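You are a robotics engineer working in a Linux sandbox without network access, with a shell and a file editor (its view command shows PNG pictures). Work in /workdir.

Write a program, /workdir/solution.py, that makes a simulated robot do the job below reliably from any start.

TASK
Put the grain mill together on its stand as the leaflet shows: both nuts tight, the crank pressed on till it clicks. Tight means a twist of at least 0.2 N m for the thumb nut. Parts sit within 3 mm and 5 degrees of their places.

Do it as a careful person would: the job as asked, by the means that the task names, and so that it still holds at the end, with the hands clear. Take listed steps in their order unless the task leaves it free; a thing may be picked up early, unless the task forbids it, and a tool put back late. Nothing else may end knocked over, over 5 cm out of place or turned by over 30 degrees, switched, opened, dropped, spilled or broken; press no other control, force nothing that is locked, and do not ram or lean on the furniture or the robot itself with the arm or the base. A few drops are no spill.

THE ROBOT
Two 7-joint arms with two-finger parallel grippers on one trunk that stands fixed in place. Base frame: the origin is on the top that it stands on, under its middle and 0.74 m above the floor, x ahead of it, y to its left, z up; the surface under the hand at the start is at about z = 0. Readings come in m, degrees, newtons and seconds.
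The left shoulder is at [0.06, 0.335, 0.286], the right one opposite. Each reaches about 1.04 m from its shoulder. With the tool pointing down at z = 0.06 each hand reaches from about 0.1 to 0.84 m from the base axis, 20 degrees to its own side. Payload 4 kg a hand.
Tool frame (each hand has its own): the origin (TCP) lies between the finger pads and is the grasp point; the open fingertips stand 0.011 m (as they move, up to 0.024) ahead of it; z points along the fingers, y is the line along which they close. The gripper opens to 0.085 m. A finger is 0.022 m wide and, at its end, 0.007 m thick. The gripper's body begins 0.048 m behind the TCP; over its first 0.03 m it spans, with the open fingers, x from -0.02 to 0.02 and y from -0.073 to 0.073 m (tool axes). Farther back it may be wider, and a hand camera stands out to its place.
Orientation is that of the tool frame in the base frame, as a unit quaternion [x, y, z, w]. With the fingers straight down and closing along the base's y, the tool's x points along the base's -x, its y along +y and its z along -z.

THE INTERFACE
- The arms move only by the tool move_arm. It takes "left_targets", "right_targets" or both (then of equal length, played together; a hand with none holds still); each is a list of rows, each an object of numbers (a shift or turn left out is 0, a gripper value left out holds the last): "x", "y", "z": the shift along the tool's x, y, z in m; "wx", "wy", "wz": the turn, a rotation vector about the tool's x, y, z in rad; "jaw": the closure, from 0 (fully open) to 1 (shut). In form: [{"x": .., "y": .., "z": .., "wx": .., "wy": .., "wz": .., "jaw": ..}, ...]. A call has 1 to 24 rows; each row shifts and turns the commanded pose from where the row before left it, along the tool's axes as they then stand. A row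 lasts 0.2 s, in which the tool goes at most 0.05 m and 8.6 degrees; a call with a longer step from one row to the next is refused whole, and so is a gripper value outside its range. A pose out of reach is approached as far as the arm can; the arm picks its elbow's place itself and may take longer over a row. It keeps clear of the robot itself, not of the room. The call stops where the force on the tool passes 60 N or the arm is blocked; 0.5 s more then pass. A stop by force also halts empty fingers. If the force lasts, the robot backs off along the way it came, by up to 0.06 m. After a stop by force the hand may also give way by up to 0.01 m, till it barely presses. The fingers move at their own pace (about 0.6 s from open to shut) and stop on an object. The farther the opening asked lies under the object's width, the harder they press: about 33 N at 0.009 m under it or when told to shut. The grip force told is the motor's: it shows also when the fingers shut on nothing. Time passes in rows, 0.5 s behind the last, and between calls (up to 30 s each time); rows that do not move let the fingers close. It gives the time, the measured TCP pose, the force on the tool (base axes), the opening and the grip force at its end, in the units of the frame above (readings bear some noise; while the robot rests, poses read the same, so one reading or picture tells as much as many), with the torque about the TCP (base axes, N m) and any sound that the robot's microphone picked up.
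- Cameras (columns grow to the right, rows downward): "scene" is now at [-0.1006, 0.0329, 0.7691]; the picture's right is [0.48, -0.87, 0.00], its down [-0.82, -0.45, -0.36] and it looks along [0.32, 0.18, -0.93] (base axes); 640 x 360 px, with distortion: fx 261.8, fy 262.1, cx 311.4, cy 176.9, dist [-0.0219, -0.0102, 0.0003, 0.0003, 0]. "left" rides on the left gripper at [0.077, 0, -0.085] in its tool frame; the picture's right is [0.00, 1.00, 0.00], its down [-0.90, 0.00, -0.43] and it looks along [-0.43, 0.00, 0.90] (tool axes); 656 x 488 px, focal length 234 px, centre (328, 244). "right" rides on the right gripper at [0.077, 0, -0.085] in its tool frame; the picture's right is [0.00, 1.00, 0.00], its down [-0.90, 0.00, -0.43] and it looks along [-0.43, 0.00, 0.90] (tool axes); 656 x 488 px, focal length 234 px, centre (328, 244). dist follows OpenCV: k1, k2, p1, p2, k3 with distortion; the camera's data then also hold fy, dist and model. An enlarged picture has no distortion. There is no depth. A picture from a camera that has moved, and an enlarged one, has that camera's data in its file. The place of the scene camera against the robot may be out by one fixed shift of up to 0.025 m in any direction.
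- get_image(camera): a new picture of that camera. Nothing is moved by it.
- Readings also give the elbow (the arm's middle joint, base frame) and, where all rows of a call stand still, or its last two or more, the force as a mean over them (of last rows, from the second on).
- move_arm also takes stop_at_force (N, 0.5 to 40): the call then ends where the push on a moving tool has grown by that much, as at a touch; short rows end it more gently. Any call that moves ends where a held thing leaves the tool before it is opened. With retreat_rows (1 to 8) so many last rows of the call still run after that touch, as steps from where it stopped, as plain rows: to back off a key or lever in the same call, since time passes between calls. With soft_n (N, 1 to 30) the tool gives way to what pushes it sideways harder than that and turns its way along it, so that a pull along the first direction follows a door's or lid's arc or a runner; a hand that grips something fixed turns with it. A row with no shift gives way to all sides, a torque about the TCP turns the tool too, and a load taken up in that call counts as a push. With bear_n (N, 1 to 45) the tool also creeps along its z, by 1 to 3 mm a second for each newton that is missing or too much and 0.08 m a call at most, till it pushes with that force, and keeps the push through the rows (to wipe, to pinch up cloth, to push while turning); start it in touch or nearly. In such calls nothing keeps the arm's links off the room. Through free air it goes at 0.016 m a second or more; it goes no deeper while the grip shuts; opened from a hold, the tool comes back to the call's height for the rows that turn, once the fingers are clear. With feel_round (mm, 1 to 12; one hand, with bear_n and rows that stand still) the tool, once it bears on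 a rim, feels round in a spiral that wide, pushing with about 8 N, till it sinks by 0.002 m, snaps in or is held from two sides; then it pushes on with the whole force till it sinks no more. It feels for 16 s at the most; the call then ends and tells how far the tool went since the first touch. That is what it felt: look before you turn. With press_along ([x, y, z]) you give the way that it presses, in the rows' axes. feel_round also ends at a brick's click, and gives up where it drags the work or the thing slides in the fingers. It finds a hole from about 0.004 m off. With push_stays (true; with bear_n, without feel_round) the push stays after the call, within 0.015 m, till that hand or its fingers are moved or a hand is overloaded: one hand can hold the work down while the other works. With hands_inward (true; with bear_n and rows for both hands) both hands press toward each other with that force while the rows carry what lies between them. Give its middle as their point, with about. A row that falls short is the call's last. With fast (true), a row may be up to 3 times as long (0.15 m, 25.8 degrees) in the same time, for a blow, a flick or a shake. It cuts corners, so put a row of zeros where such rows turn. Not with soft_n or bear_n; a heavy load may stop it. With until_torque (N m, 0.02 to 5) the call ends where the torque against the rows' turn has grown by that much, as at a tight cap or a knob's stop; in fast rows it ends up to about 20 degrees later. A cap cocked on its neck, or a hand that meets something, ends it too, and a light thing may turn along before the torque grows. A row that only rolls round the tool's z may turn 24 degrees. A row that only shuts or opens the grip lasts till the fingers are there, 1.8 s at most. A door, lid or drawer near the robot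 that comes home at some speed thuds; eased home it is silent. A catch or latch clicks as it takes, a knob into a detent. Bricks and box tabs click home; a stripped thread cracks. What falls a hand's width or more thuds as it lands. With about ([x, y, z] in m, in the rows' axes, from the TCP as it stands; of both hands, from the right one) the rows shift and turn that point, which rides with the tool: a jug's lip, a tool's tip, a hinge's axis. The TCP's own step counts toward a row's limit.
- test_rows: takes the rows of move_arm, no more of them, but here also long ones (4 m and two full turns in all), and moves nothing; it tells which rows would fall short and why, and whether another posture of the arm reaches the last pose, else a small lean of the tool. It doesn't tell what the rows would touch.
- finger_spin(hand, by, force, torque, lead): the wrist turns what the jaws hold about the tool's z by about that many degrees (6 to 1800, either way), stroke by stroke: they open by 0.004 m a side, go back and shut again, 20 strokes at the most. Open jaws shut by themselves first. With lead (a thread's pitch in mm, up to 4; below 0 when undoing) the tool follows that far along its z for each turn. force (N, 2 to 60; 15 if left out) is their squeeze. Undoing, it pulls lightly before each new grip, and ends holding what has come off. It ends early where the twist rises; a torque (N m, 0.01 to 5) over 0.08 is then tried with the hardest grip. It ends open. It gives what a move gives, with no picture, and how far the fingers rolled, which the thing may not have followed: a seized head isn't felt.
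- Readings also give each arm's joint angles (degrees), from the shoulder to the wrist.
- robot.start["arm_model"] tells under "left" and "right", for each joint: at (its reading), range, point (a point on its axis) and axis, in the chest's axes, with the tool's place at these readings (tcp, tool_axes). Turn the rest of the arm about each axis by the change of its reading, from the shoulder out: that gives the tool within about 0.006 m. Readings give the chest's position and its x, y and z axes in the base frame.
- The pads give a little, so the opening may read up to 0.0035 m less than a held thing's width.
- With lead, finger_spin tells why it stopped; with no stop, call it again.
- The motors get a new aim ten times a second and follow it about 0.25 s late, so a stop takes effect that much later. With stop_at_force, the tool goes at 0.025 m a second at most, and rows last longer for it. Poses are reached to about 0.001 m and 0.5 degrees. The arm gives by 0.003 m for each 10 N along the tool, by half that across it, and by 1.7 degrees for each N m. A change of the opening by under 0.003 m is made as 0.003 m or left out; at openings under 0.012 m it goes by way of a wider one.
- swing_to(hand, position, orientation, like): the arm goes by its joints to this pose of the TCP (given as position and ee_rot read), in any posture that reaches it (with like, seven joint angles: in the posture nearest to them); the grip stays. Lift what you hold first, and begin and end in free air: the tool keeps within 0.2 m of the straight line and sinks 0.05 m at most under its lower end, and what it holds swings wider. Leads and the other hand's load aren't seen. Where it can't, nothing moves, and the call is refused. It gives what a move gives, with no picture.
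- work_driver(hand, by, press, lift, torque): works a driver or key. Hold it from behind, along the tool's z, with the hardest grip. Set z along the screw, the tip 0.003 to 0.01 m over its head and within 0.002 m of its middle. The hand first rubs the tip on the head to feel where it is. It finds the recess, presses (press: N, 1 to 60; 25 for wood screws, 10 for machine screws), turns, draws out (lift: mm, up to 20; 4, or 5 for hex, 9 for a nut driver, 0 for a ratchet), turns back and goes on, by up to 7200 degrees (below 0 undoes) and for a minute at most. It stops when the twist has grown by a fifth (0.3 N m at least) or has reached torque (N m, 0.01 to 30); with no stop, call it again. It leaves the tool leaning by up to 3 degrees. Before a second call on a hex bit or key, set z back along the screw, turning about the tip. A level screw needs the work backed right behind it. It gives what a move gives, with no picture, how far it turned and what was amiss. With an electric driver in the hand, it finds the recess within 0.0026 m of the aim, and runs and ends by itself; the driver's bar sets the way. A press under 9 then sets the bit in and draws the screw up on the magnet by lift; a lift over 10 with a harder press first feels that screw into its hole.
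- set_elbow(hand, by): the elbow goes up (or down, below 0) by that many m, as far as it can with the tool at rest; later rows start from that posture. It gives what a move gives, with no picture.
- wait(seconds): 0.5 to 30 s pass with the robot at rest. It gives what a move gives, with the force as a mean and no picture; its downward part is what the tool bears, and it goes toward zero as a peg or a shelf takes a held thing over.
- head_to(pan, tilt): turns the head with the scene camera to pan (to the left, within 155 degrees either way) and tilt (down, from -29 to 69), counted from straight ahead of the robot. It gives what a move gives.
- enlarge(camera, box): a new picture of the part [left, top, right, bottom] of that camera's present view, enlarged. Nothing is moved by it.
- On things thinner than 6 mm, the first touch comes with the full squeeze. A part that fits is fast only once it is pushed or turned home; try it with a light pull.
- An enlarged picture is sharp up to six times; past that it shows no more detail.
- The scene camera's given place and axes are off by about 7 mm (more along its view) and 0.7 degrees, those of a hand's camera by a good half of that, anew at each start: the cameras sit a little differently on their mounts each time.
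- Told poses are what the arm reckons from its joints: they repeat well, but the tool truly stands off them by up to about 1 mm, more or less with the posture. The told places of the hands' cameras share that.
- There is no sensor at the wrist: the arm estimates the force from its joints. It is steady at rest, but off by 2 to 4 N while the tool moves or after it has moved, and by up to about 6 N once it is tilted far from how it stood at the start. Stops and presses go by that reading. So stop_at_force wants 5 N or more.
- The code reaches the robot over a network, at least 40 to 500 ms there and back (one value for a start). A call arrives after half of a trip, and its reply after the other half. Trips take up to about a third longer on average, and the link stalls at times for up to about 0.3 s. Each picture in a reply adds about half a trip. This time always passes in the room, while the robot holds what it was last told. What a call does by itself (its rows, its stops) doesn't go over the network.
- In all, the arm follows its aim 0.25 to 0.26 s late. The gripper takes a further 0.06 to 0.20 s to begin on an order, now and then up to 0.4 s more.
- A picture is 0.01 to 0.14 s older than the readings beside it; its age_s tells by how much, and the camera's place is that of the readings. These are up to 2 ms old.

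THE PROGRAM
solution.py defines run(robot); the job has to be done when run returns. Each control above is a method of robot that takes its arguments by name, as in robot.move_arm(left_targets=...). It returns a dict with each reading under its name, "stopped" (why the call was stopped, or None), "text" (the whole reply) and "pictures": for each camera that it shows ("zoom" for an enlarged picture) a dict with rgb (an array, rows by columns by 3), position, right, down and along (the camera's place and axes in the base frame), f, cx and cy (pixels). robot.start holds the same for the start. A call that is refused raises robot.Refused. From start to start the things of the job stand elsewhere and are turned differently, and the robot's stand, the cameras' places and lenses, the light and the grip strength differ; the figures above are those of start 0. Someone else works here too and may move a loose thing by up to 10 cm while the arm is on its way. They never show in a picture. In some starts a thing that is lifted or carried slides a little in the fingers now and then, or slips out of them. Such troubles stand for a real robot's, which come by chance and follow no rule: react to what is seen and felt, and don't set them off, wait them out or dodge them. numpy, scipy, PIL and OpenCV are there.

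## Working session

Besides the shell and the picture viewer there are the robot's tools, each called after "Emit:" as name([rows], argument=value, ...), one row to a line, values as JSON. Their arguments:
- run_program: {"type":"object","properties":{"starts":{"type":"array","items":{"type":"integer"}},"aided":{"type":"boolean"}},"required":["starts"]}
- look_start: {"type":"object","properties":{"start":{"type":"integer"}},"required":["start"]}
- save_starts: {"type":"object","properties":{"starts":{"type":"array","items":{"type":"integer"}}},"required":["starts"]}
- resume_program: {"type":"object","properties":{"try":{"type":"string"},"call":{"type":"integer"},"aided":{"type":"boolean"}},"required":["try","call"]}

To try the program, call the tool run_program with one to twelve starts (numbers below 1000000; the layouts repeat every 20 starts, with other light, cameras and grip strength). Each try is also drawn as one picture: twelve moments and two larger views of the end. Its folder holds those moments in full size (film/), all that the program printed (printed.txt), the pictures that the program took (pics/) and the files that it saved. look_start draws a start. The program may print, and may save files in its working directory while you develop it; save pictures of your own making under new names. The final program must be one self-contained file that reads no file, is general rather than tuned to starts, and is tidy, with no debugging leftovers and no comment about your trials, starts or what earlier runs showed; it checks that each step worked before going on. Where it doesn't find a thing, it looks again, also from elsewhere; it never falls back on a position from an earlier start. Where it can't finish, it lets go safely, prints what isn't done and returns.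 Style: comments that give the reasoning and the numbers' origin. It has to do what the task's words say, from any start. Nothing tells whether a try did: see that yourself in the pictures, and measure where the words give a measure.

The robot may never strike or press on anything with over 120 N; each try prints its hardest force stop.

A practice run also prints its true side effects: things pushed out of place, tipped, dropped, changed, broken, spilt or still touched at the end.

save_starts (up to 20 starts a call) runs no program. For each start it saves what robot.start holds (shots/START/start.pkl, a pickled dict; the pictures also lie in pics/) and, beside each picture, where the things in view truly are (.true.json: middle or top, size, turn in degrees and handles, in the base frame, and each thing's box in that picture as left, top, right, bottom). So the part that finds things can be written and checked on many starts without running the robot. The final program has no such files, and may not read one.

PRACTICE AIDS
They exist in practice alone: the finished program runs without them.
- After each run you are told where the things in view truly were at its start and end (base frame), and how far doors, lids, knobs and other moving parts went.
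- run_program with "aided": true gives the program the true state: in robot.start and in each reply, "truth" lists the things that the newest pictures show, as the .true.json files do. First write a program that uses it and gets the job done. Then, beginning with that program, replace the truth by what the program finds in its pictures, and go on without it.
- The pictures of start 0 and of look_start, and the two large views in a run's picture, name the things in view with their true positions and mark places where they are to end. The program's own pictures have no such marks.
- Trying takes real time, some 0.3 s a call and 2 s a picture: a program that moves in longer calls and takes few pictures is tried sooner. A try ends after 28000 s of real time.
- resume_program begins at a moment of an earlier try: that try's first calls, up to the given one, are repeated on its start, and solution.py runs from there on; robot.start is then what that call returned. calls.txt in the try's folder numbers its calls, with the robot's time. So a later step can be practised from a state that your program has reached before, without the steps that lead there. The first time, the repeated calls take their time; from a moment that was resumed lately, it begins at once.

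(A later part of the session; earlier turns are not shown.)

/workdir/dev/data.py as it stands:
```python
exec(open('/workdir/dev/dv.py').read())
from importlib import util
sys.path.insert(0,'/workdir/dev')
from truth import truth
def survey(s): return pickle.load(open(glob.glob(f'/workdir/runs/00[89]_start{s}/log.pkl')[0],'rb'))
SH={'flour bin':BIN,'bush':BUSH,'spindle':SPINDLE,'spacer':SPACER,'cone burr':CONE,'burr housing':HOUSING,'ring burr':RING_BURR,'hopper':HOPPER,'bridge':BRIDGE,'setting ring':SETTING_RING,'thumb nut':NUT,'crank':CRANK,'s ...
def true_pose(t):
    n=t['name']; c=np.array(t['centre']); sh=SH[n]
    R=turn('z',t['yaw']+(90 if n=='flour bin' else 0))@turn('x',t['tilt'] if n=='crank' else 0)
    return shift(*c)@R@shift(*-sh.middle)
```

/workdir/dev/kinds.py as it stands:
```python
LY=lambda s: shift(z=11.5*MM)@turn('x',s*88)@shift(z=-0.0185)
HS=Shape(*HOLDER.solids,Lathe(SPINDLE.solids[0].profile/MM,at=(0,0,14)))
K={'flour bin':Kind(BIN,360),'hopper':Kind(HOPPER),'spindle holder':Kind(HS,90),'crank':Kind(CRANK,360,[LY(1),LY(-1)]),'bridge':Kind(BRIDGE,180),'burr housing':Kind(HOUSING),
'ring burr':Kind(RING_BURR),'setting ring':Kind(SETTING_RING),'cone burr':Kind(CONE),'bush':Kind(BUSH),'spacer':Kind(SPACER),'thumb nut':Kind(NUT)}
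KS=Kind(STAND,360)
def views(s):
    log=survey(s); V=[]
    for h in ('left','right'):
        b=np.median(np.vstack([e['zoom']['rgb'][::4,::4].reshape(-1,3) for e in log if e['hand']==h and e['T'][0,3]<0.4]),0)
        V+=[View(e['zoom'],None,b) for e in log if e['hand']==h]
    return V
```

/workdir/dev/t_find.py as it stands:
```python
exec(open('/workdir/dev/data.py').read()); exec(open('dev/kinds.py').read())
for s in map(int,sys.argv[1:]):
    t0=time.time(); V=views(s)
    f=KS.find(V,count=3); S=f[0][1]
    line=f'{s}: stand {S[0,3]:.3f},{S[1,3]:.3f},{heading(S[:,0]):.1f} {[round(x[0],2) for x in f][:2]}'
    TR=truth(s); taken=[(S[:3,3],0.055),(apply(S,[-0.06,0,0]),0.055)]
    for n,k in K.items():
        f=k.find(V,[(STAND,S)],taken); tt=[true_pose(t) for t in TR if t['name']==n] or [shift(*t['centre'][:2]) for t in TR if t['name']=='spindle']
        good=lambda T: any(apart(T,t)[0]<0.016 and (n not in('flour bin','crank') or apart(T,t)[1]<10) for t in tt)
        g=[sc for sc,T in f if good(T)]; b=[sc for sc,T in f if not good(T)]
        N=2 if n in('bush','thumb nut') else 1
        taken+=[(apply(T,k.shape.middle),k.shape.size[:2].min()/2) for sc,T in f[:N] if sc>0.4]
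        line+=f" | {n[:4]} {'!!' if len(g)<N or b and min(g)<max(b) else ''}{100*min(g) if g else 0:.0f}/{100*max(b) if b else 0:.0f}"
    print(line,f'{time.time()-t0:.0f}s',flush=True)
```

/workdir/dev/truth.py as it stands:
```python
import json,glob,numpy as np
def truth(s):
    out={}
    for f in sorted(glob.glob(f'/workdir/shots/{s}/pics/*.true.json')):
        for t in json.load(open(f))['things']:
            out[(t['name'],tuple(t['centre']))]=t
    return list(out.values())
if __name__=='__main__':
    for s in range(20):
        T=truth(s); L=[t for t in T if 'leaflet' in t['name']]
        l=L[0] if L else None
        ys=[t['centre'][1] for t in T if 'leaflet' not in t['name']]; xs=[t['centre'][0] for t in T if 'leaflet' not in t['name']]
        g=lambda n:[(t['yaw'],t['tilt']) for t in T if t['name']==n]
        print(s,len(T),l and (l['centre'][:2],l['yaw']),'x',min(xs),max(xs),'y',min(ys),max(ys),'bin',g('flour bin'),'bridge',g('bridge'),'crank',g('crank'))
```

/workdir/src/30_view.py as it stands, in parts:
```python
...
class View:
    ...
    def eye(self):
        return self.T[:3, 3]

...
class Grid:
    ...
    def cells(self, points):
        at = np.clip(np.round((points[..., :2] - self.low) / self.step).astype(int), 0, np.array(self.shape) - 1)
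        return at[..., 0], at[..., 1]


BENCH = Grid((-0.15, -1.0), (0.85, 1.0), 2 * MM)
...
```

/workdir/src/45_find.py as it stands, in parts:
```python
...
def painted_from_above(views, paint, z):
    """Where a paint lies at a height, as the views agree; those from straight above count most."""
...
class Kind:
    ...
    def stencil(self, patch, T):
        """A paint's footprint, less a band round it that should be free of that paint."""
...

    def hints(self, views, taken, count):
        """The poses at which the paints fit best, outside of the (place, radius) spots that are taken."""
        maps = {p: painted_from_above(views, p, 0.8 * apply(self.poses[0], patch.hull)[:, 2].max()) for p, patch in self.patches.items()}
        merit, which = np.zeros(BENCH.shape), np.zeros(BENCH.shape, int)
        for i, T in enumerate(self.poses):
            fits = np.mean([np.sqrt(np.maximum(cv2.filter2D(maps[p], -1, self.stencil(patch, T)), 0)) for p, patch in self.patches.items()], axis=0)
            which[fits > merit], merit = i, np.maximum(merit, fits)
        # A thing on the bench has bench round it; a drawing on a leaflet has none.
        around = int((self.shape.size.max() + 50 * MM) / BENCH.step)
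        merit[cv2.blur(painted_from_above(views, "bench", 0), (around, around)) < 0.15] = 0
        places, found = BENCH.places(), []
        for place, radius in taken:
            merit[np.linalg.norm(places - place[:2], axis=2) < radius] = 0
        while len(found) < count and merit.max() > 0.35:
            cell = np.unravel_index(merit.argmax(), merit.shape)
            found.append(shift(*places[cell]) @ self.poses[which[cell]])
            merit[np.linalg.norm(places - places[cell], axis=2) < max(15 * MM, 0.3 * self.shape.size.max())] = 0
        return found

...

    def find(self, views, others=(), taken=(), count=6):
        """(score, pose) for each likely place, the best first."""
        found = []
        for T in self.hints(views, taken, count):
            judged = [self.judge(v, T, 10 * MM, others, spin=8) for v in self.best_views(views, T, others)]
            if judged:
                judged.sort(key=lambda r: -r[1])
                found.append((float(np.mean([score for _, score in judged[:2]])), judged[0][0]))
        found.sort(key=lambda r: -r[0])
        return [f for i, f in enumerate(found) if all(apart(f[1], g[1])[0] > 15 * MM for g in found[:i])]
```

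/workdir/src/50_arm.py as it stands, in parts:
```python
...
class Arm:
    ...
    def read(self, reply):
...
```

View /tmp/m.png

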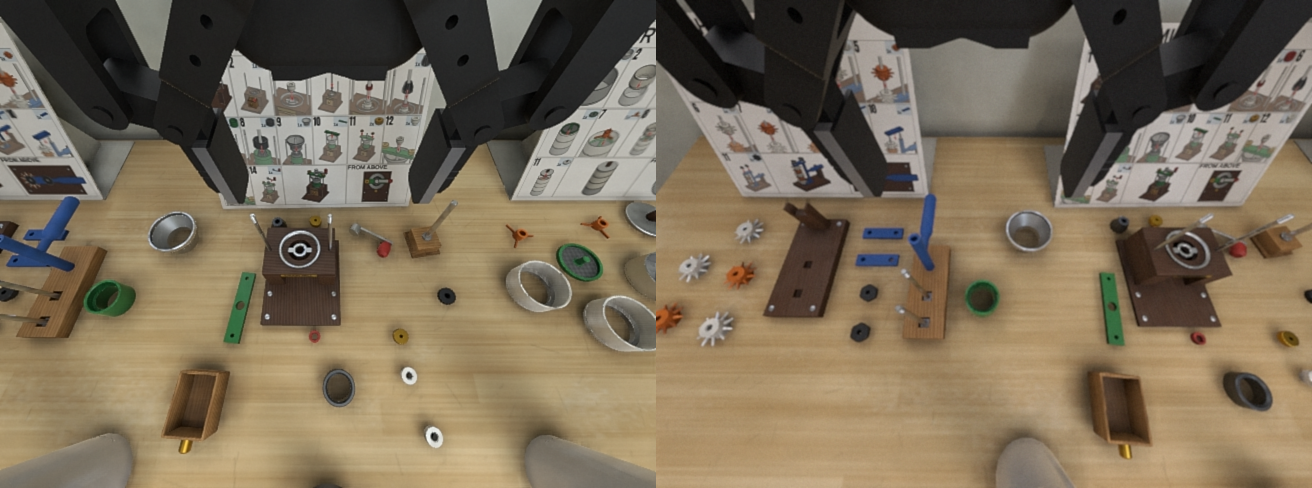

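```bash
cd /workdir; cat > /tmp/a.py <<'E'
exec(open('/workdir/dev/data.py').read()); exec(open('dev/kinds.py').read())
for s,n in ((1,'cone burr'),(2,'cone burr'),(14,'cone burr'),(17,'cone burr'),(17,'bush'),(2,'bush'),(15,'bush')):
    V=views(s); k=K[n]; p=list(k.patches)[0]
    m=painted_from_above(V,p,0.8*k.shape.size[2]); f=np.sqrt(np.maximum(cv2.filter2D(m,-1,k.stencil(k.shape,np.eye(4))),0))
    for t in truth(s):
        if t['name']==n:
            i,j=BENCH.cells(np.array(t['centre'])); print(s,n,t['centre'],f[i-4:i+5,j-4:j+5].max().round(2),end=' ')
    print([(T[:2,3].round(2).tolist(),float(f[BENCH.cells(T[:3,3])].round(2))) for T in k.hints(V,[],8)])
E
python3 /tmp/a.py
```

```text
1 cone burr [0.187, 0.091, 0.013] 0.68 [([0.32, 0.61], 0.9200000166893005), ([0.25, 0.61], 0.8999999761581421), ([0.53, -0.8], 0.8600000143051147), ([0.12, 0.07], 0.8500000238418579), ([0.23, -0.2], 0.7400000095367432), ([0.21, -0.21], 0.7400000095367432), ([0.73, 0.54], 0.7400000095367432), ([0.22, -0.19], 0.7099999785423279)]
2 cone burr [0.34, 0.02, 0.013] 0.7 [([0.31, 0.71], 0.9300000071525574), ([0.53, -0.8], 0.9100000262260437), ([0.25, 0.71], 0.9100000262260437), ([0.34, -0.04], 0.7599999904632568), ([0.53, 0.83], 0.7599999904632568), ([0.73, 0.64], 0.7300000190734863), ([0.73, 0.66], 0.7099999785423279), ([0.74, -0.25], 0.7099999785423279)]
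14 cone burr [0.102, 0.02, 0.013] 0.46 [([0.32, 0.7], 0.9100000262260437), ([0.25, 0.7], 0.8999999761581421), ([0.34, -0.2], 0.8899999856948853), ([0.53, -0.8], 0.8700000047683716), ([0.53, 0.78], 0.7900000214576721), ([0.73, 0.62], 0.7900000214576721), ([0.73, 0.58], 0.7200000286102295), ([0.73, 0.4], 0.7099999785423279)]
17 cone burr [0.216, 0.084, 0.013] 0.69 [([0.31, 0.6], 0.9300000071525574), ([0.25, 0.6], 0.9200000166893005), ([0.34, -0.2], 0.9200000166893005), ([0.73, 0.54], 0.8600000143051147), ([0.54, 0.8], 0.800000011920929), ([0.74, -0.38], 0.800000011920929), ([0.31, -0.88], 0.75), ([0.73, 0.52], 0.75)]
17 bush [0.37, -0.266, 0.009] 0.85 17 bush [0.482, 0.03, 0.009] 0.8 [([0.54, 0.92], 0.8999999761581421), ([0.54, 0.86], 0.8899999856948853), ([0.45, 0.88], 0.8700000047683716), ([0.54, 0.88], 0.8700000047683716), ([0.55, 0.53], 0.8600000143051147), ([0.54, 0.77], 0.8600000143051147), ([0.37, -0.27], 0.8500000238418579), ([0.25, 0.86], 0.8500000238418579)]
2 bush [0.159, 0.046, 0.009] 0.86 2 bush [0.484, -0.177, 0.009] 0.96 [([0.48, -0.18], 0.9599999785423279), ([0.54, 0.81], 0.9399999976158142), ([0.54, 0.96], 0.8999999761581421), ([0.54, 0.89], 0.8899999856948853), ([0.5, -0.95], 0.8700000047683716), ([0.54, 0.92], 0.8600000143051147), ([0.54, -0.95], 0.8600000143051147), ([0.16, 0.05], 0.8600000143051147)]
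15 bush [0.23, -0.126, 0.009] 0.98 15 bush [0.456, -0.026, 0.009] 0.8 [([0.23, -0.12], 0.9800000190734863), ([0.56, 0.53], 0.8399999737739563), ([0.3, -0.78], 0.8399999737739563), ([0.46, 0.88], 0.8399999737739563), ([0.56, 0.75], 0.8199999928474426), ([0.29, -0.79], 0.8199999928474426), ([0.27, 0.86], 0.8100000023841858), ([0.31, -0.76], 0.8100000023841858)]
```

```bash
cd /workdir; python3 - <<'E'
s=open('src/45_find.py').read()
s=s.replace('''    def hints(self, views, taken, count):
        """The poses at which the paints fit best, outside of the (place, radius) spots that are taken."""''','''    def hints(self, views, near, taken, count):
        """The poses at which the paints fit best, outside of the (place, radius) spots that are taken.
        Of two that fit alike, the one closer to `near` comes first."""''')
s=s.replace('''        for place, radius in taken:
            merit[np.linalg.norm(places - place[:2], axis=2) < radius] = 0
        while len(found) < count and merit.max() > 0.35:''','''        for place, radius in taken:
            merit[np.linalg.norm(places - place[:2], axis=2) < radius] = 0
        merit = np.where(merit > 0.35, merit / (1 + (np.linalg.norm(places - near[:2], axis=2) / 0.6) ** 2), 0)
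        while len(found) < count and merit.max() > 0:''')
s=s.replace('''    def find(self, views, others=(), taken=(), count=6):''','''    def find(self, views, near, others=(), taken=(), count=8):''').replace('self.hints(views, taken, count)','self.hints(views, near, taken, count)')
open('src/45_find.py','w').write(s)
s=open('dev/t_find.py').read()
s=s.replace('KS.find(V,count=3)','KS.find(V,np.array([0.35,0]),count=3)').replace('k.find(V,[(STAND,S)],taken)','k.find(V,S[:3,3],[(STAND,S)],taken)')
open('dev/t_find.py','w').write(s)
E
export OMP_NUM_THREADS=1; (python3 dev/t_find.py 0 1 2 3 4 5 6 7 8 9 > /tmp/o1 2>&1 &  python3 dev/t_find.py 10 11 12 13 14 15 16 17 18 19 > /tmp/o2 2>&1; wait); cat /tmp/o1 /tmp/o2 | tr '|' '\n' | grep -E '!!|stand|cone|Err' | tr '\n' '|' | sed 's/|\([0-9]*: stand\)/\n\1/g'
```

```text
0: stand 0.379,0.049,-0.2 [0.55, 0.18] | flou !!0/15 | cone 54/43 | bush !!59/27 
1: stand 0.380,0.049,-0.4 [0.66, 0.17] | cone 51/39 
2: stand 0.378,0.152,-0.0 [0.62, 0.18] | cone 60/41 
3: stand 0.379,0.049,-0.1 [0.54, 0.16] | cone 47/46 
4: stand 0.379,0.051,0.0 [0.55, 0.15] | cone 56/37 | thum !!58/27 21s
5: stand 0.384,0.051,0.1 [0.58, 0.16] | cone 59/44 
6: stand 0.386,0.046,-0.3 [0.56, 0.18] | cone 60/56 
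7: stand 0.379,0.146,0.4 [0.68, 0.16] | cone 65/43 
8: stand 0.386,-0.001,-0.1 [0.69, 0.18] | cone 65/46 
9: stand 0.374,0.051,-0.1 [0.64, 0.17] | cone 63/47 
10: stand 0.381,-0.048,0.2 [0.69, 0.19] | cone 55/44 
11: stand 0.387,0.103,-0.3 [0.64, 0.16] | cone 56/43 
12: stand 0.332,-0.053,-0.2 [0.7, 0.18] | cone 66/41 
13: stand 0.377,0.053,-0.1 [0.68, 0.17] | cone 64/45 
14: stand 0.383,0.145,-0.2 [0.67, 0.14] | cone !!0/48 
15: stand 0.384,0.054,0.2 [0.62, 0.16] | cone 64/43 
16: stand 0.382,-0.051,0.0 [0.73, 0.19] | cone 70/47 | bush !!66/34 
17: stand 0.376,0.048,0.0 [0.56, 0.17] | cone !!48/50 
18: stand 0.382,0.153,-0.1 [0.63, 0.15] | cone 65/41 
19: stand 0.380,-0.354,-0.4 [0.58, 0.17] | flou !!0/12 | cone 52/49 |
```

```bash
cd /workdir && ls -la . src dev && wc -l src/* && cat src/10_geom.py src/20_solids.py
```

```text
.:
total 60
drwxr-xr-x  8 agent agent  4096 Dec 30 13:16 .
drwxr-xr-x 22 root  root   4096 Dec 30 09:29 ..
drwxr-xr-x  2 agent agent  4096 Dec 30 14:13 dev
drwxr-xr-x  2 agent agent  4096 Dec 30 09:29 pics
drwxr-xr-x 28 agent agent  4096 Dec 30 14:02 runs
drwxr-xr-x 22 agent agent  4096 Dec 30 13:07 shots
-rw-r--r--  1 agent agent 25786 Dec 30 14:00 solution.py
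drwxr-xr-x  2 agent agent  4096 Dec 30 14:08 src
drwxr-xr-x  3 agent agent  4096 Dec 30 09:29 start0

dev:
total 88
drwxr-xr-x 2 agent agent 4096 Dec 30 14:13 .
drwxr-xr-x 8 agent agent 4096 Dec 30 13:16 ..
-rw-r--r-- 1 agent agent 2837 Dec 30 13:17 ba0.py
-rw-r--r-- 1 agent agent 2820 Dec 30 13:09 base.py
-rw-r--r-- 1 agent agent  676 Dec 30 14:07 data.py
-rw-r--r-- 1 agent agent 4517 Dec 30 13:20 dv.py
-rw-r--r-- 1 agent agent  736 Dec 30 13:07 e1.py
-rw-r--r-- 1 agent agent 2196 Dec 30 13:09 e2.py
-rw-r--r-- 1 agent agent 1563 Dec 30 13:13 e3.py
-rw-r--r-- 1 agent agent 2362 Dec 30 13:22 e4.py
-rw-r--r-- 1 agent agent 3770 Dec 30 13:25 e5.py
-rw-r--r-- 1 agent agent 1032 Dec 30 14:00 e6.py
-rw-r--r-- 1 agent agent  749 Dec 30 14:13 kinds.py
-rw-r--r-- 1 agent agent 4957 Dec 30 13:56 m_parts.py
-rw-r--r-- 1 agent agent 2500 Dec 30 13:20 m_stand.py
-rw-r--r-- 1 agent agent  663 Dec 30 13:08 mont.py
-rw-r--r-- 1 agent agent  250 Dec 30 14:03 show2.py
-rw-r--r-- 1 agent agent  225 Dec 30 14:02 show_survey.py
-rw-r--r-- 1 agent agent 1076 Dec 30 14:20 t_find.py
-rw-r--r-- 1 agent agent  753 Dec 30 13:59 truth.py

src:
total 52
drwxr-xr-x 2 agent agent  4096 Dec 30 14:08 .
drwxr-xr-x 8 agent agent  4096 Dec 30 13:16 ..
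-rw-r--r-- 1 agent agent  1721 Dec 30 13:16 10_geom.py
-rw-r--r-- 1 agent agent  7267 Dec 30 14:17 20_solids.py
-rw-r--r-- 1 agent agent 12107 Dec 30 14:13 30_view.py
-rw-r--r-- 1 agent agent  3652 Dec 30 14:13 40_mill.py
-rw-r--r-- 1 agent agent  6142 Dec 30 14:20 45_find.py
-rw-r--r-- 1 agent agent  7905 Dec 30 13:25 50_arm.py
   74 src/10_geom.py
  141 src/20_solids.py
  241 src/30_view.py
   50 src/40_mill.py
  101 src/45_find.py
  153 src/50_arm.py
  760 total
import itertools

import cv2
import numpy as np
from scipy import ndimage
from scipy.spatial.transform import Rotation

MM = 0.001
UP = np.array([0.0, 0.0, 1.0])


# ----------------------------------------------------------------------------------------------
# Poses: 4 x 4 matrices, lengths in m, angles in degrees unless a name says otherwise
# ----------------------------------------------------------------------------------------------

def pose(rot=None, pos=(0.0, 0.0, 0.0)):
    T = np.eye(4)
    if rot is not None:
        T[:3, :3] = rot
    T[:3, 3] = pos
    return T


def shift(x=0.0, y=0.0, z=0.0):
    return pose(None, (x, y, z))


def exp_rot(rad):
    return cv2.Rodrigues(np.asarray(rad, float))[0]


def log_rot(rot):
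    return Rotation.from_matrix(rot).as_rotvec()


def turn(axis, degrees):
    return pose(exp_rot(np.eye(3)["xyz".index(axis)] * np.radians(degrees)))


def twist(v):
    """The pose for a shift v[:3] and a rotation vector v[3:]."""
    return pose(exp_rot(v[3:]), v[:3])


def inv(T):
    return pose(T[:3, :3].T, -T[:3, :3].T @ T[:3, 3])


def apply(T, points):
    return np.asarray(points, float) @ T[:3, :3].T + T[:3, 3]


def unit(v):
    return v / np.maximum(np.linalg.norm(v, axis=-1, keepdims=True), 1e-12)


def wrap(degrees, period=360.0):
    return (degrees + period / 2) % period - period / 2


def heading(v):
    return np.degrees(np.arctan2(v[1], v[0]))


def lean(T):
    """The angle of a pose's z from the vertical."""
    return np.degrees(np.arccos(np.clip(T[2, 2], -1, 1)))


def apart(A, B):
    """Distance and angle between two poses."""
    return np.linalg.norm(A[:3, 3] - B[:3, 3]), np.degrees(np.linalg.norm(log_rot(A[:3, :3].T @ B[:3, :3])))


# ----------------------------------------------------------------------------------------------
# Solids: they give the edges that a camera sees and tell what a ray hits. Sizes are given in mm.
# ----------------------------------------------------------------------------------------------

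class Lathe:
    """A body of revolution from a closed (radius, height) profile; `rims` picks the corners that show."""

    def __init__(self, profile, paint=None, at=(0, 0, 0), along="z", rims=None, walls=True):
        self.profile = np.array(profile, float) * MM
        self.paint, self.walls = paint, walls
        self.T = shift(*np.array(at, float) * MM) @ turn("y", 90 if along == "x" else 0)
        self.rims = [i for i in range(len(profile)) if profile[i][0] > 0] if rims is None else rims
        self.sides = list(zip(self.profile, np.roll(self.profile, -1, axis=0)))

    def edges(self, eye, step):
        points, ways = [np.zeros((0, 3))], [np.zeros((0, 3))]
        for r, z in self.profile[self.rims]:
            a = np.linspace(0, 2 * np.pi, max(12, int(2 * np.pi * r / step)), endpoint=False)
            points.append(np.column_stack([r * np.cos(a), r * np.sin(a), np.full(len(a), z)]))
            ways.append(np.column_stack([-np.sin(a), np.cos(a), np.zeros(len(a))]))
        # The outline of a wall lies where the line of sight grazes it. Profiles run outward along
        # the underside, so the outer walls are those that rise.
        for (r0, z0), (r1, z1) in self.sides if self.walls else ():
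            if z1 - z0 < 2 * MM:
                continue
            graze = (r0 + (r1 - r0) / (z1 - z0) * (eye[2] - z0)) / max(np.hypot(eye[0], eye[1]), 1e-9)
            if abs(graze) < 1:
                for a in np.arctan2(eye[1], eye[0]) + np.array([-1, 1]) * np.arccos(graze):
                    p, w = line_samples([r0 * np.cos(a), r0 * np.sin(a), z0], [r1 * np.cos(a), r1 * np.sin(a), z1], step)
                    points.append(p)
                    ways.append(w)
        return np.vstack(points), np.vstack(ways)

    def hit(self, start, way, near):
        """How far each ray goes to the surface (inf if it misses); hits nearer than `near` don't count."""
        best = np.full(len(way), np.inf)
        a0 = way[:, 0] ** 2 + way[:, 1] ** 2
        b0 = start[:, 0] * way[:, 0] + start[:, 1] * way[:, 1]
        c0 = start[:, 0] ** 2 + start[:, 1] ** 2
        with np.errstate(divide="ignore", invalid="ignore"):
            for (r0, z0), (r1, z1) in self.sides:
                if abs(z1 - z0) < 1e-6:
                    t = (z0 - start[:, 2]) / way[:, 2]
                    rr = c0 + t * (2 * b0 + t * a0)
                    best = np.where((t > near) & (rr > min(r0, r1) ** 2) & (rr < max(r0, r1) ** 2) & (t < best), t, best)
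                elif max(r0, r1) > 0:
                    slope = (r1 - r0) / (z1 - z0)
                    r, dr = r0 + slope * (start[:, 2] - z0), slope * way[:, 2]
                    a, b, c = a0 - dr * dr, b0 - r * dr, c0 - r * r
                    root = np.sqrt(b * b - a * c)
                    for t in ((-b - root) / a, (-b + root) / a):
                        z = start[:, 2] + t * way[:, 2]
                        best = np.where((t > near) & (z > min(z0, z1)) & (z < max(z0, z1)) & (t < best), t, best)
        return best

    def hull(self):
        a = np.linspace(0, 2 * np.pi, 16, endpoint=False)
        return np.vstack([np.column_stack([r * np.cos(a), r * np.sin(a), np.full(16, z)]) for r, z in self.profile])

    def surface(self, step):
        rings = np.vstack([np.linspace(a, b, 2 + int(np.linalg.norm(b - a) / step)) for a, b in self.sides])
        return np.array([(r * np.cos(a), r * np.sin(a), z) for r, z in rings
                         for a in np.linspace(0, 2 * np.pi, 4 + int(2 * np.pi * r / step), endpoint=False)])


class Block:
    """A box between two corners; `rims` picks the edges that show, by a test of their middle in mm."""

    def __init__(self, low, high, paint=None, rims=None):
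        self.low, self.high = np.minimum(low, high) * MM, np.maximum(low, high) * MM
        self.paint, self.T = paint, np.eye(4)
        corners = self.hull()
        self.lines = [(a, b) for a, b in itertools.combinations(corners, 2)
                      if np.count_nonzero(a != b) == 1 and (rims is None or rims(*((a + b) / 2 / MM)))]

    def edges(self, eye, step):
        found = [line_samples(a, b, step) for a, b in self.lines] + [(np.zeros((0, 3)),) * 2]
        return np.vstack([f[0] for f in found]), np.vstack([f[1] for f in found])

    def hit(self, start, way, near):
        with np.errstate(divide="ignore", invalid="ignore"):
            t0, t1 = (self.low - start) / way, (self.high - start) / way
        enter, leave = np.nanmax(np.minimum(t0, t1), axis=1), np.nanmin(np.maximum(t0, t1), axis=1)
        return np.where(leave > np.maximum(enter, near), np.maximum(enter, near), np.inf)

    def hull(self):
        return np.array(list(itertools.product(*zip(self.low, self.high))))

    def surface(self, step):
        ticks = [np.linspace(a, b, 2 + int((b - a) / step)) for a, b in zip(self.low, self.high)]
        points = np.stack(np.meshgrid(*ticks), axis=-1).reshape(-1, 3)
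        return points[np.any((points == self.low) | (points == self.high), axis=1)]


def line_samples(a, b, step):
    a, b = np.asarray(a, float), np.asarray(b, float)
    n = max(1, int(np.linalg.norm(b - a) / step))
    return a + (b - a) * ((np.arange(n) + 0.5) / n)[:, None], np.tile(unit(b - a), (n, 1))


class Shape:
    """A rigid thing made of solids."""

    def __init__(self, *solids):
        self.solids = solids
        self.hull = np.vstack([apply(s.T, s.hull()) for s in solids])
        self.middle = (self.hull.min(0) + self.hull.max(0)) / 2
        self.size = self.hull.max(0) - self.hull.min(0)

    def edges(self, eye, step):
        found = [(s.T, *s.edges(apply(inv(s.T), eye), step)) for s in self.solids]
        return np.vstack([apply(T, p) for T, p, _ in found]), np.vstack([w @ T[:3, :3].T for T, _, w in found])

    def surface(self, step=5 * MM):
        return np.vstack([apply(s.T, s.surface(step)) for s in self.solids])

    def hits(self, start, way, near=0.0):
        """One row for each solid: how far each ray goes to it."""
        start = np.broadcast_to(start, way.shape)
        return np.array([s.hit((start - s.T[:3, 3]) @ s.T[:3, :3], way @ s.T[:3, :3], near) for s in self.solids])


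def heights(shape, T, places):
    """How high a shape stands over each (x, y) place; -inf beside it."""
    above = np.column_stack([places.reshape(-1, 2), np.ones(places.size // 2)])
    down = np.tile(unit(-T[2, :3] + 1e-6), (len(above), 1))
    return 1 - shape.hits(apply(inv(T), above), down).min(0).reshape(places.shape[:-1])


def in_sight(points, eye, things):
    """Which points see the eye past the (shape, pose) things."""
    way = unit(eye - points)
    far = np.linalg.norm(eye - points, axis=1)
    clear = np.ones(len(points), bool)
    for shape, T in things:
        back = inv(T)
        # A ray that starts on an outline grazes its own surface, so the first 0.7 mm are free.
        clear &= shape.hits(apply(back, points), way @ back[:3, :3].T, 0.7 * MM).min(0) > far
    return clear
```

```bash
cd /workdir && cat src/30_view.py src/40_mill.py
```

```text
# ----------------------------------------------------------------------------------------------
# Pictures, and fitting a shape's edges to them
# ----------------------------------------------------------------------------------------------

class View:
    """A picture without distortion, with its camera's pose T (x right, y down, z along the view)."""

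    def __init__(self, picture, mount=None, bench=None):
        self.picture, self.bench, self.hue = picture, bench, None
        self.rgb = np.ascontiguousarray(picture["rgb"])
        axes = np.column_stack([picture["right"], picture["down"], picture["along"]])
        self.told = pose(Rotation.from_matrix(axes).as_matrix(), picture["position"])
        self.T = self.told if mount is None else self.told @ mount
        self.f = float(picture["f"])
        self.centre = np.array([picture["cx"], picture["cy"]], float) - PIXEL_CENTRE
        self.size = np.array(self.rgb.shape[1::-1])
        self.covers, self.maps = [], {}
        # On a log scale an edge is as strong in the shade as in the light; the offset keeps the
        # grain of the darkest parts from growing with it.
        self.tone = cv2.GaussianBlur(np.log(self.rgb.astype(np.float32) + 25), (0, 0), 0.8)

    @property
    def eye(self):
        return self.T[:3, 3]

    def pixels(self, in_camera):
        return self.centre + self.f * in_camera[..., :2] / np.maximum(in_camera[..., 2:], 1e-3)

    def project(self, points):
        return self.pixels(apply(inv(self.T), points))

    def rays(self, pixels):
        xy = (np.asarray(pixels, float) - self.centre) / self.f
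        return unit(np.concatenate([xy, np.ones(xy.shape[:-1] + (1,))], axis=-1) @ self.T[:3, :3].T)

    def on_level(self, pixels, z):
        way = self.rays(pixels)
        return self.eye + way * (z - self.eye[2]) / way[..., 2:]

    def scale(self, point):
        """Pixels per m at a point."""
        return self.f / max(apply(inv(self.T), point)[2], 0.02)

    def holds(self, pixels, margin=0):
        return np.all((pixels >= margin) & (pixels <= self.size - 1 - margin), axis=-1)

    def sample(self, pixels, image=None):
        xy = np.asarray(pixels, np.float32)
        flat = xy.reshape(-1, xy.shape[-2], 2)
        out = cv2.remap(self.tone if image is None else image, flat, None, cv2.INTER_LINEAR, borderMode=cv2.BORDER_REPLICATE)
        return out.reshape(xy.shape[:-1] + (-1,))

    def paint(self, name):
        """How well each pixel fits a paint, from 0 to 1. The bench's colour serves as the white balance."""
        if self.hue is None:
            rgb = cv2.GaussianBlur(self.rgb.astype(np.float32), (0, 0), 1.0) * (BENCH_RGB / self.bench).astype(np.float32)
            r, g, b = cv2.split(rgb)
            total = r + g + b + 10
            self.hue = np.log(total / np.float32(BENCH_RGB.sum() + 10)), (r - b) / total, (2 * g - r - b) / total
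        if name not in self.maps:
            self.maps[name] = np.prod([np.clip(np.minimum(h - low, high - h) / blur + 0.5, 0, 1)
                                       for h, (low, high), blur in zip(self.hue, PAINTS[name], (0.25, 0.04, 0.02))], axis=0)
        return self.maps[name]

    def steepness(self):
        """A weight for each pixel: 1 where it looks straight down, a half at 25 degrees off that."""
        if "steep" not in self.maps:
            down = np.maximum(-self.rays(np.stack(np.meshgrid(*map(np.arange, self.size)), axis=-1))[..., 2], 0)
            self.maps["steep"] = (down ** 7).astype(np.float32)
        return self.maps["steep"]

    def from_above(self, image, z, grid, outside=0.0):
        """An image of this view, redrawn on the grid as if all of it lay at the height z."""
        K = np.array([[self.f, 0, self.centre[0]], [0, self.f, self.centre[1]], [0, 0, 1]])
        H = K @ inv(self.T)[:3] @ np.array([[0, grid.step, grid.low[0]], [grid.step, 0, grid.low[1]], [0, 0, z], [0, 0, 1]])
        out = cv2.warpPerspective(image, H, grid.shape[::-1], flags=cv2.INTER_LINEAR | cv2.WARP_INVERSE_MAP, borderValue=outside)
        behind = H[2, 0] * np.arange(grid.shape[1]) + (H[2, 1] * np.arange(grid.shape[0]) + H[2, 2])[:, None] < 0.02
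        out[behind] = outside
        return out


class Grid:
    """Cells on the bench: rows along x, columns along y."""

    def __init__(self, low, high, step):
        self.low, self.step = np.array(low, float), step
        self.shape = tuple(int(n) for n in np.round((np.array(high) - low) / step) + 1)

    def places(self):
        return self.low + self.step * np.stack(np.indices(self.shape), axis=-1)

    def cells(self, points):
        at = np.clip(np.round((points[..., :2] - self.low) / self.step).astype(int), 0, np.array(self.shape) - 1)
        return at[..., 0], at[..., 1]


BENCH = Grid((-0.15, -1.0), (0.85, 1.0), 2 * MM)
BENCH_RGB = np.array([140.0, 118.0, 85.0])
# For each paint the range of: log brightness against the bench, (R - B) / sum and (2G - R - B) / sum.
PAINTS = {
    "bench": ((-1.0, 0.7), (0.11, 0.215), (0.012, 0.07)),
    "white": ((-0.25, 2.0), (-0.05, 0.09), (-0.03, 0.04)),
    "tin": ((-0.85, 1.0), (-0.06, 0.10), (-0.03, 0.04)),
    "iron": ((-4.0, -0.45), (-0.08, 0.16), (-0.02, 0.045)),
    "red": ((-1.4, 0.4), (0.18, 0.60), (-0.60, -0.12)),
    "green": ((-1.8, 0.3), (-0.20, 0.18), (0.12, 0.90)),
    "brass": ((-1.1, 0.8), (0.23, 0.60), (0.045, 0.22)),
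    "teak": ((-1.5, 0.3), (0.18, 0.36), (-0.045, 0.025)),
    "walnut": ((-2.2, -0.35), (0.02, 0.26), (-0.12, -0.012)),
}


PIXEL_CENTRE = 0.5


class Trace:
    """The edges of a shape that show in a view, and the picture's edges across each of them."""

    def __init__(self, view, shape, T, reach, others=(), spacing=7.0):
        self.view = view
        step = spacing / view.scale(apply(T, shape.middle))
        local, ways = shape.edges(apply(inv(T), view.eye), step)
        points = apply(T, local)
        at = view.project(points)
        own = in_sight(points, view.eye, [(shape, T)])
        keep = own & view.holds(at, 3) & (apply(inv(view.T), points)[:, 2] > 0.02)
        keep[keep] = in_sight(points[keep], view.eye, list(others) + view.covers)
        self.keep, self.share = keep, keep.sum() / max(own.sum(), 1)
        self.local, self.at = local[keep], at[keep]
        along = unit(view.project(apply(T, self.local + 0.1 * MM * ways[keep])) - self.at)
        self.normal = np.column_stack([-along[:, 1], along[:, 0]])
        self.offsets = np.arange(-np.ceil(reach) - 1, np.ceil(reach) + 1.1)
        self.strength = np.zeros((len(self.at), len(self.offsets)))
        if len(self.at):
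            # Three lines side by side average the grain away.
            across = self.at[:, None] + self.offsets[None, :, None] * self.normal[:, None]
            half = 0.5 * self.normal[:, None]
            slope = sum(view.sample(across + k * along[:, None] + half) - view.sample(across + k * along[:, None] - half)
                        for k in (-1.5, 0, 1.5)) / 3
            self.strength = np.sqrt((slope ** 2).mean(axis=2))

    def match(self):
        """For each sample the nearest clear edge: its offset in pixels and a weight from 0 to 1."""
        s = self.strength
        if not len(s):
            return np.zeros(0), np.zeros(0)
        left, mid, right = s[:, :-2], s[:, 1:-1], s[:, 2:]
        offsets = self.offsets[1:-1]
        merit = np.where((mid >= left) & (mid > right), clarity(mid), 0) * np.exp(-(offsets / offsets[-1]) ** 2)
        rows, best = np.arange(len(s)), merit.argmax(axis=1)
        a, b, c = left[rows, best], mid[rows, best], right[rows, best]
        fine = np.clip(0.5 * (a - c) / np.minimum(a - 2 * b + c, -1e-9), -0.5, 0.5)
        return offsets[best] + fine, np.where(merit[rows, best] > 0, clarity(b), 0)


def clarity(strength):
    """0 for wood grain and noise (under about 0.015 a pixel on the log scale), 1 for a clear edge."""
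    return strength ** 2 / (strength ** 2 + 0.035 ** 2)


def fit(views, shape, T, freedom, reach, others=(), frame=None):
    """Move a shape so that its edges lie on those of the views.

    freedom: how far it may be off along and about the axes of `frame` (three shifts in m, three turns
    in degrees; 0 holds it). reach: how far the edges may lie off at first, in m.
    Gives the pose and the share of its edges that were found."""
    frame = T @ shift(*shape.middle) if frame is None else frame
    sigma = np.r_[freedom[:3], np.radians(freedom[3:])]
    free = np.flatnonzero(sigma)
    x, rest = np.zeros(len(free)), inv(frame) @ T

    def posed(x):
        v = np.zeros(6)
        v[free] = x * sigma[free]
        return frame @ twist(v) @ rest

    widest = max(2.0, reach * max(v.scale(apply(T, shape.middle)) for v in views))
    for pixels in np.geomspace(widest, 2.0, 2 + int(np.log2(widest / 2) * 1.5)):
        traces = [Trace(v, shape, posed(x), pixels, others) for v in views]
        found = [t.match() for t in traces]
        offset, weight = np.concatenate([f[0] for f in found]), np.concatenate([f[1] for f in found])
        if len(offset) < 8:
            return posed(x), 0.0

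        def miss(x):
            P = posed(x)
            return np.concatenate([np.sum((t.view.project(apply(P, t.local)) - t.at) * t.normal, 1) for t in traces]) - offset

        x, r = descend(miss, x, weight, max(pixels / 3, 0.7))
    return posed(x), float(np.mean(weight * np.exp(-(r / 1.3) ** 2)))


def descend(miss, x, weight, spread):
    """Least squares that lets go of misses beyond `spread` pixels; x has a prior of 0 with a sigma of 1.
    Neighbouring samples err together, so each counts as if it were good to 1.2 pixels only."""
    r = miss(x)
    J = np.column_stack([(miss(x + 1e-3 * e) - r) / 1e-3 for e in np.eye(len(x))] + [np.zeros((len(r), 0))])
    for _ in range(6):
        w = weight / (1 + (r / spread) ** 2) ** 2 / 1.2 ** 2
        step = np.linalg.solve(J.T @ (J * w[:, None]) + np.eye(len(x)), -J.T @ (w * r) - x)
        x, r = x + step, r + J @ step
    return x, r


def edge_maps(tone):
    """How clear an edge each pixel has, across each of eight directions."""
    gx, gy = cv2.Sobel(tone, cv2.CV_32F, 1, 0) / 8, cv2.Sobel(tone, cv2.CV_32F, 0, 1) / 8
    xx, xy, yy = (gx * gx).mean(2), (gx * gy).mean(2), (gy * gy).mean(2)
    maps = []
    for a in np.arange(8) * np.pi / 8:
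        c, s = np.float32(np.cos(a)), np.float32(np.sin(a))
        across = np.maximum(c * c * xx + 2 * c * s * xy + s * s * yy, 0)
        maps.append(clarity(np.sqrt(across)) * (across / (xx + yy + 1e-9)) ** 3)
    return maps


def slide(view, shape, T, reach, others=(), along=None):
    """Search a reach (m) round a pose for the shift at which most edges agree. The shape keeps to the
    plane whose normal is `along` (level, if left out). Gives the pose and its agreement."""
    middle = apply(T, shape.middle)
    shrink = min(1.0, 2500 / view.scale(middle), 50 / (reach * view.scale(middle)))
    shrink = 2.0 ** (np.floor(np.log2(shrink) * 2) / 2)
    if shrink not in view.maps:
        small = cv2.resize(view.tone, None, fx=shrink, fy=shrink, interpolation=cv2.INTER_AREA)
        view.maps[shrink] = np.pad(edge_maps(small), ((0, 0), (52, 52), (52, 52)), constant_values=0.05)
    maps, r = view.maps[shrink], int(np.clip(reach * view.scale(middle) * shrink, 1, 50))
    trace = Trace(view, shape, T, 0, others, spacing=4 / shrink)
    if len(trace.at) < 8:
        return T, 0.0
    ways = np.round(np.arctan2(trace.normal[:, 1], trace.normal[:, 0]) * 8 / np.pi).astype(int) % 8
    total = np.zeros((2 * r + 1, 2 * r + 1), np.float32)
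    for (u, v), k in zip(np.round((trace.at + 0.5) * shrink - 0.5).astype(int) + 52, ways):
        total += maps[k, v - r:v + r + 1, u - r:u + r + 1]
    total = cv2.GaussianBlur(total, (0, 0), 0.7) / len(ways)
    v, u = np.unravel_index(total.argmax(), total.shape)
    seen = apply(T, trace.local.mean(0))
    way = view.rays(view.project(seen) + np.array([u - r, v - r]) / shrink)
    normal = UP if along is None else along
    return shift(*(view.eye + way * ((seen - view.eye) @ normal) / (way @ normal) - seen)) @ T, float(total[v, u])


# ----------------------------------------------------------------------------------------------
# The mill. Sizes (mm) are measured on its parts; each has its origin in the middle of its underside.
# ----------------------------------------------------------------------------------------------

PLATE, DECK, DECK_FRONT = 8.0, 72.0, -44.6      # the stand's origin is under the spindle, x to its back
POST_Y, POST_TOP = 52.0, 182.3


def tube(inner, outer, height, paint, chamfer=0.0):
    """A ring with a chamfer round the top of its bore."""
    top = [(inner + chamfer, height), (inner, height - chamfer)] if chamfer else [(inner, height)]
    return Shape(Lathe([(inner, 0), (outer, 0), (outer, height)] + top, paint))


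def circle(radius, x, y, z):
    return Lathe([(radius, 0), (radius + 0.01, 0)], at=(x, y, z + 0.01), rims=[0], walls=False)


POSTS = [Lathe([(0, DECK), (3, DECK), (3, POST_TOP - 1), (2, POST_TOP), (0, POST_TOP)], at=(0, y, 0), rims=[3])
         for y in (-POST_Y, POST_Y)]
STAND = Shape(
    Block((-117.2, -71.4, 0), (51, 71.4, PLATE), "walnut"),
    Block((DECK_FRONT, -61.5, 62), (44.6, 61.5, DECK), "walnut", lambda x, y, z: z > 71 or x < -44 and abs(y) > 61),
    *[Block((DECK_FRONT, 32.2 * s, PLATE), (44.6, 61.5 * s, 62), "walnut", lambda x, y, z: x < -44 and 9 < z < 61) for s in (-1, 1)],
    Lathe([(30.35, DECK), (34.85, DECK), (34.85, DECK + 5.65), (32.2, DECK + 5.65), (30.35, DECK + 3.8)], rims=[2, 3, 4], walls=False),
    Lathe([(8.2, DECK - 7), (12, DECK - 7), (12, DECK + 0.8), (9.26, DECK + 0.8), (8.2, DECK - 0.2)], rims=[2, 3], walls=False),
    *[circle(4.1, x, y, PLATE + 2) for x in (-61.9, -103.7) for y in (-59.8, 59.8)],
    *POSTS)
BIN = Shape(    # 80 x 60 x 46 with 4 mm walls; its rounded edges show 0.4 mm inside of that
    Block((-39.6, -29.6, 0), (39.6, 29.6, 4), "teak", lambda x, y, z: z < 1),
    *[Block((-39.6, 26.2 * s, 0), (39.6, 29.6 * s, 45.7), "teak", lambda x, y, z: z > 45 and x == 0 or abs(y) > 29 and 1 < z < 45) for s in (-1, 1)],
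    *[Block((36.2 * s, -29.6, 0), (39.6 * s, 29.6, 45.7), "teak", lambda x, y, z: z > 45 and y == 0) for s in (-1, 1)],
    Lathe([(0, 0), (6, 0), (7.9, 2), (7.9, 20), (0, 20)], "brass", at=(-59.6, 0, 29), along="x", rims=[2]))
BUSH = Shape(Lathe([(5.3, 0), (6.9, 0), (8, 1.1), (8, 8), (11.8, 8), (11.8, 18), (6.5, 18), (5.3, 17)], "white"))
SPINDLE = Shape(Lathe([(0, 0), (3.9, 0), (5, 1.1), (5, 16), (8.85, 16), (8.85, 21), (5, 21), (5, 132.6), (3.6, 134), (0, 134)]))
HOLDER = Shape(Block((-30, -30, 0), (30, 30, 5), "teak"), Block((-23.8, -23.8, 5), (23.8, 23.8, 30), "teak", lambda x, y, z: z > 6))
SPACER = tube(5.4, 9.7, 9, "red", 1.2)
CONE = Shape(Lathe([(5.7, 0), (16.5, 0), (10.3, 26), (5.7, 26)], "iron"))
HOUSING = Shape(Lathe([(21.15, 0), (29.9, 0), (29.9, 38), (27.2, 38), (25.9, 36.8), (25.9, 26.2), (21.15, 26.2)], "green"))
RING_BURR = Shape(Lathe([(18.6, 0), (25.4, 0), (25.4, 22.7), (24.2, 24), (21.05, 24), (18.6, 21.45)], "iron", rims=[1, 2, 3, 4, 5]))
HOPPER = Shape(Lathe([(26.1, 0), (29.9, 0), (29.9, 15.4), (44, 37.7), (44, 46), (41.25, 46), (41.25, 38.5), (26.1, 15.4)], "tin"))
BRIDGE = Shape(Block((-64, -13, 0), (64, 13, 10), "green"), circle(8.4, 0, 0, 10), *[circle(3.65, x, 0, 10) for x in (-POST_Y, POST_Y)])
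NUT = Shape(Lathe([(3.3, 0), (5.8, 0), (5.8, 4), (12.8, 4), (12.8, 14), (3.3, 14)], "brass"))
SETTING_RING = tube(6.1, 15.65, 10, "iron")
CRANK = Shape(
    Lathe([(0, 14), (5.4, 14), (5.4, 1.3), (6.7, 0), (11, 0), (11, 17), (0, 17)], "tin"),
    Block((8, -6.9, 0), (82, 6.9, 4.7), "tin"),
    Lathe([(0, 4.7), (7, 4.7), (12, 16), (12, 32), (6.9, 37), (0, 37)], "red", at=(72, 0, 0), rims=[4]))
```

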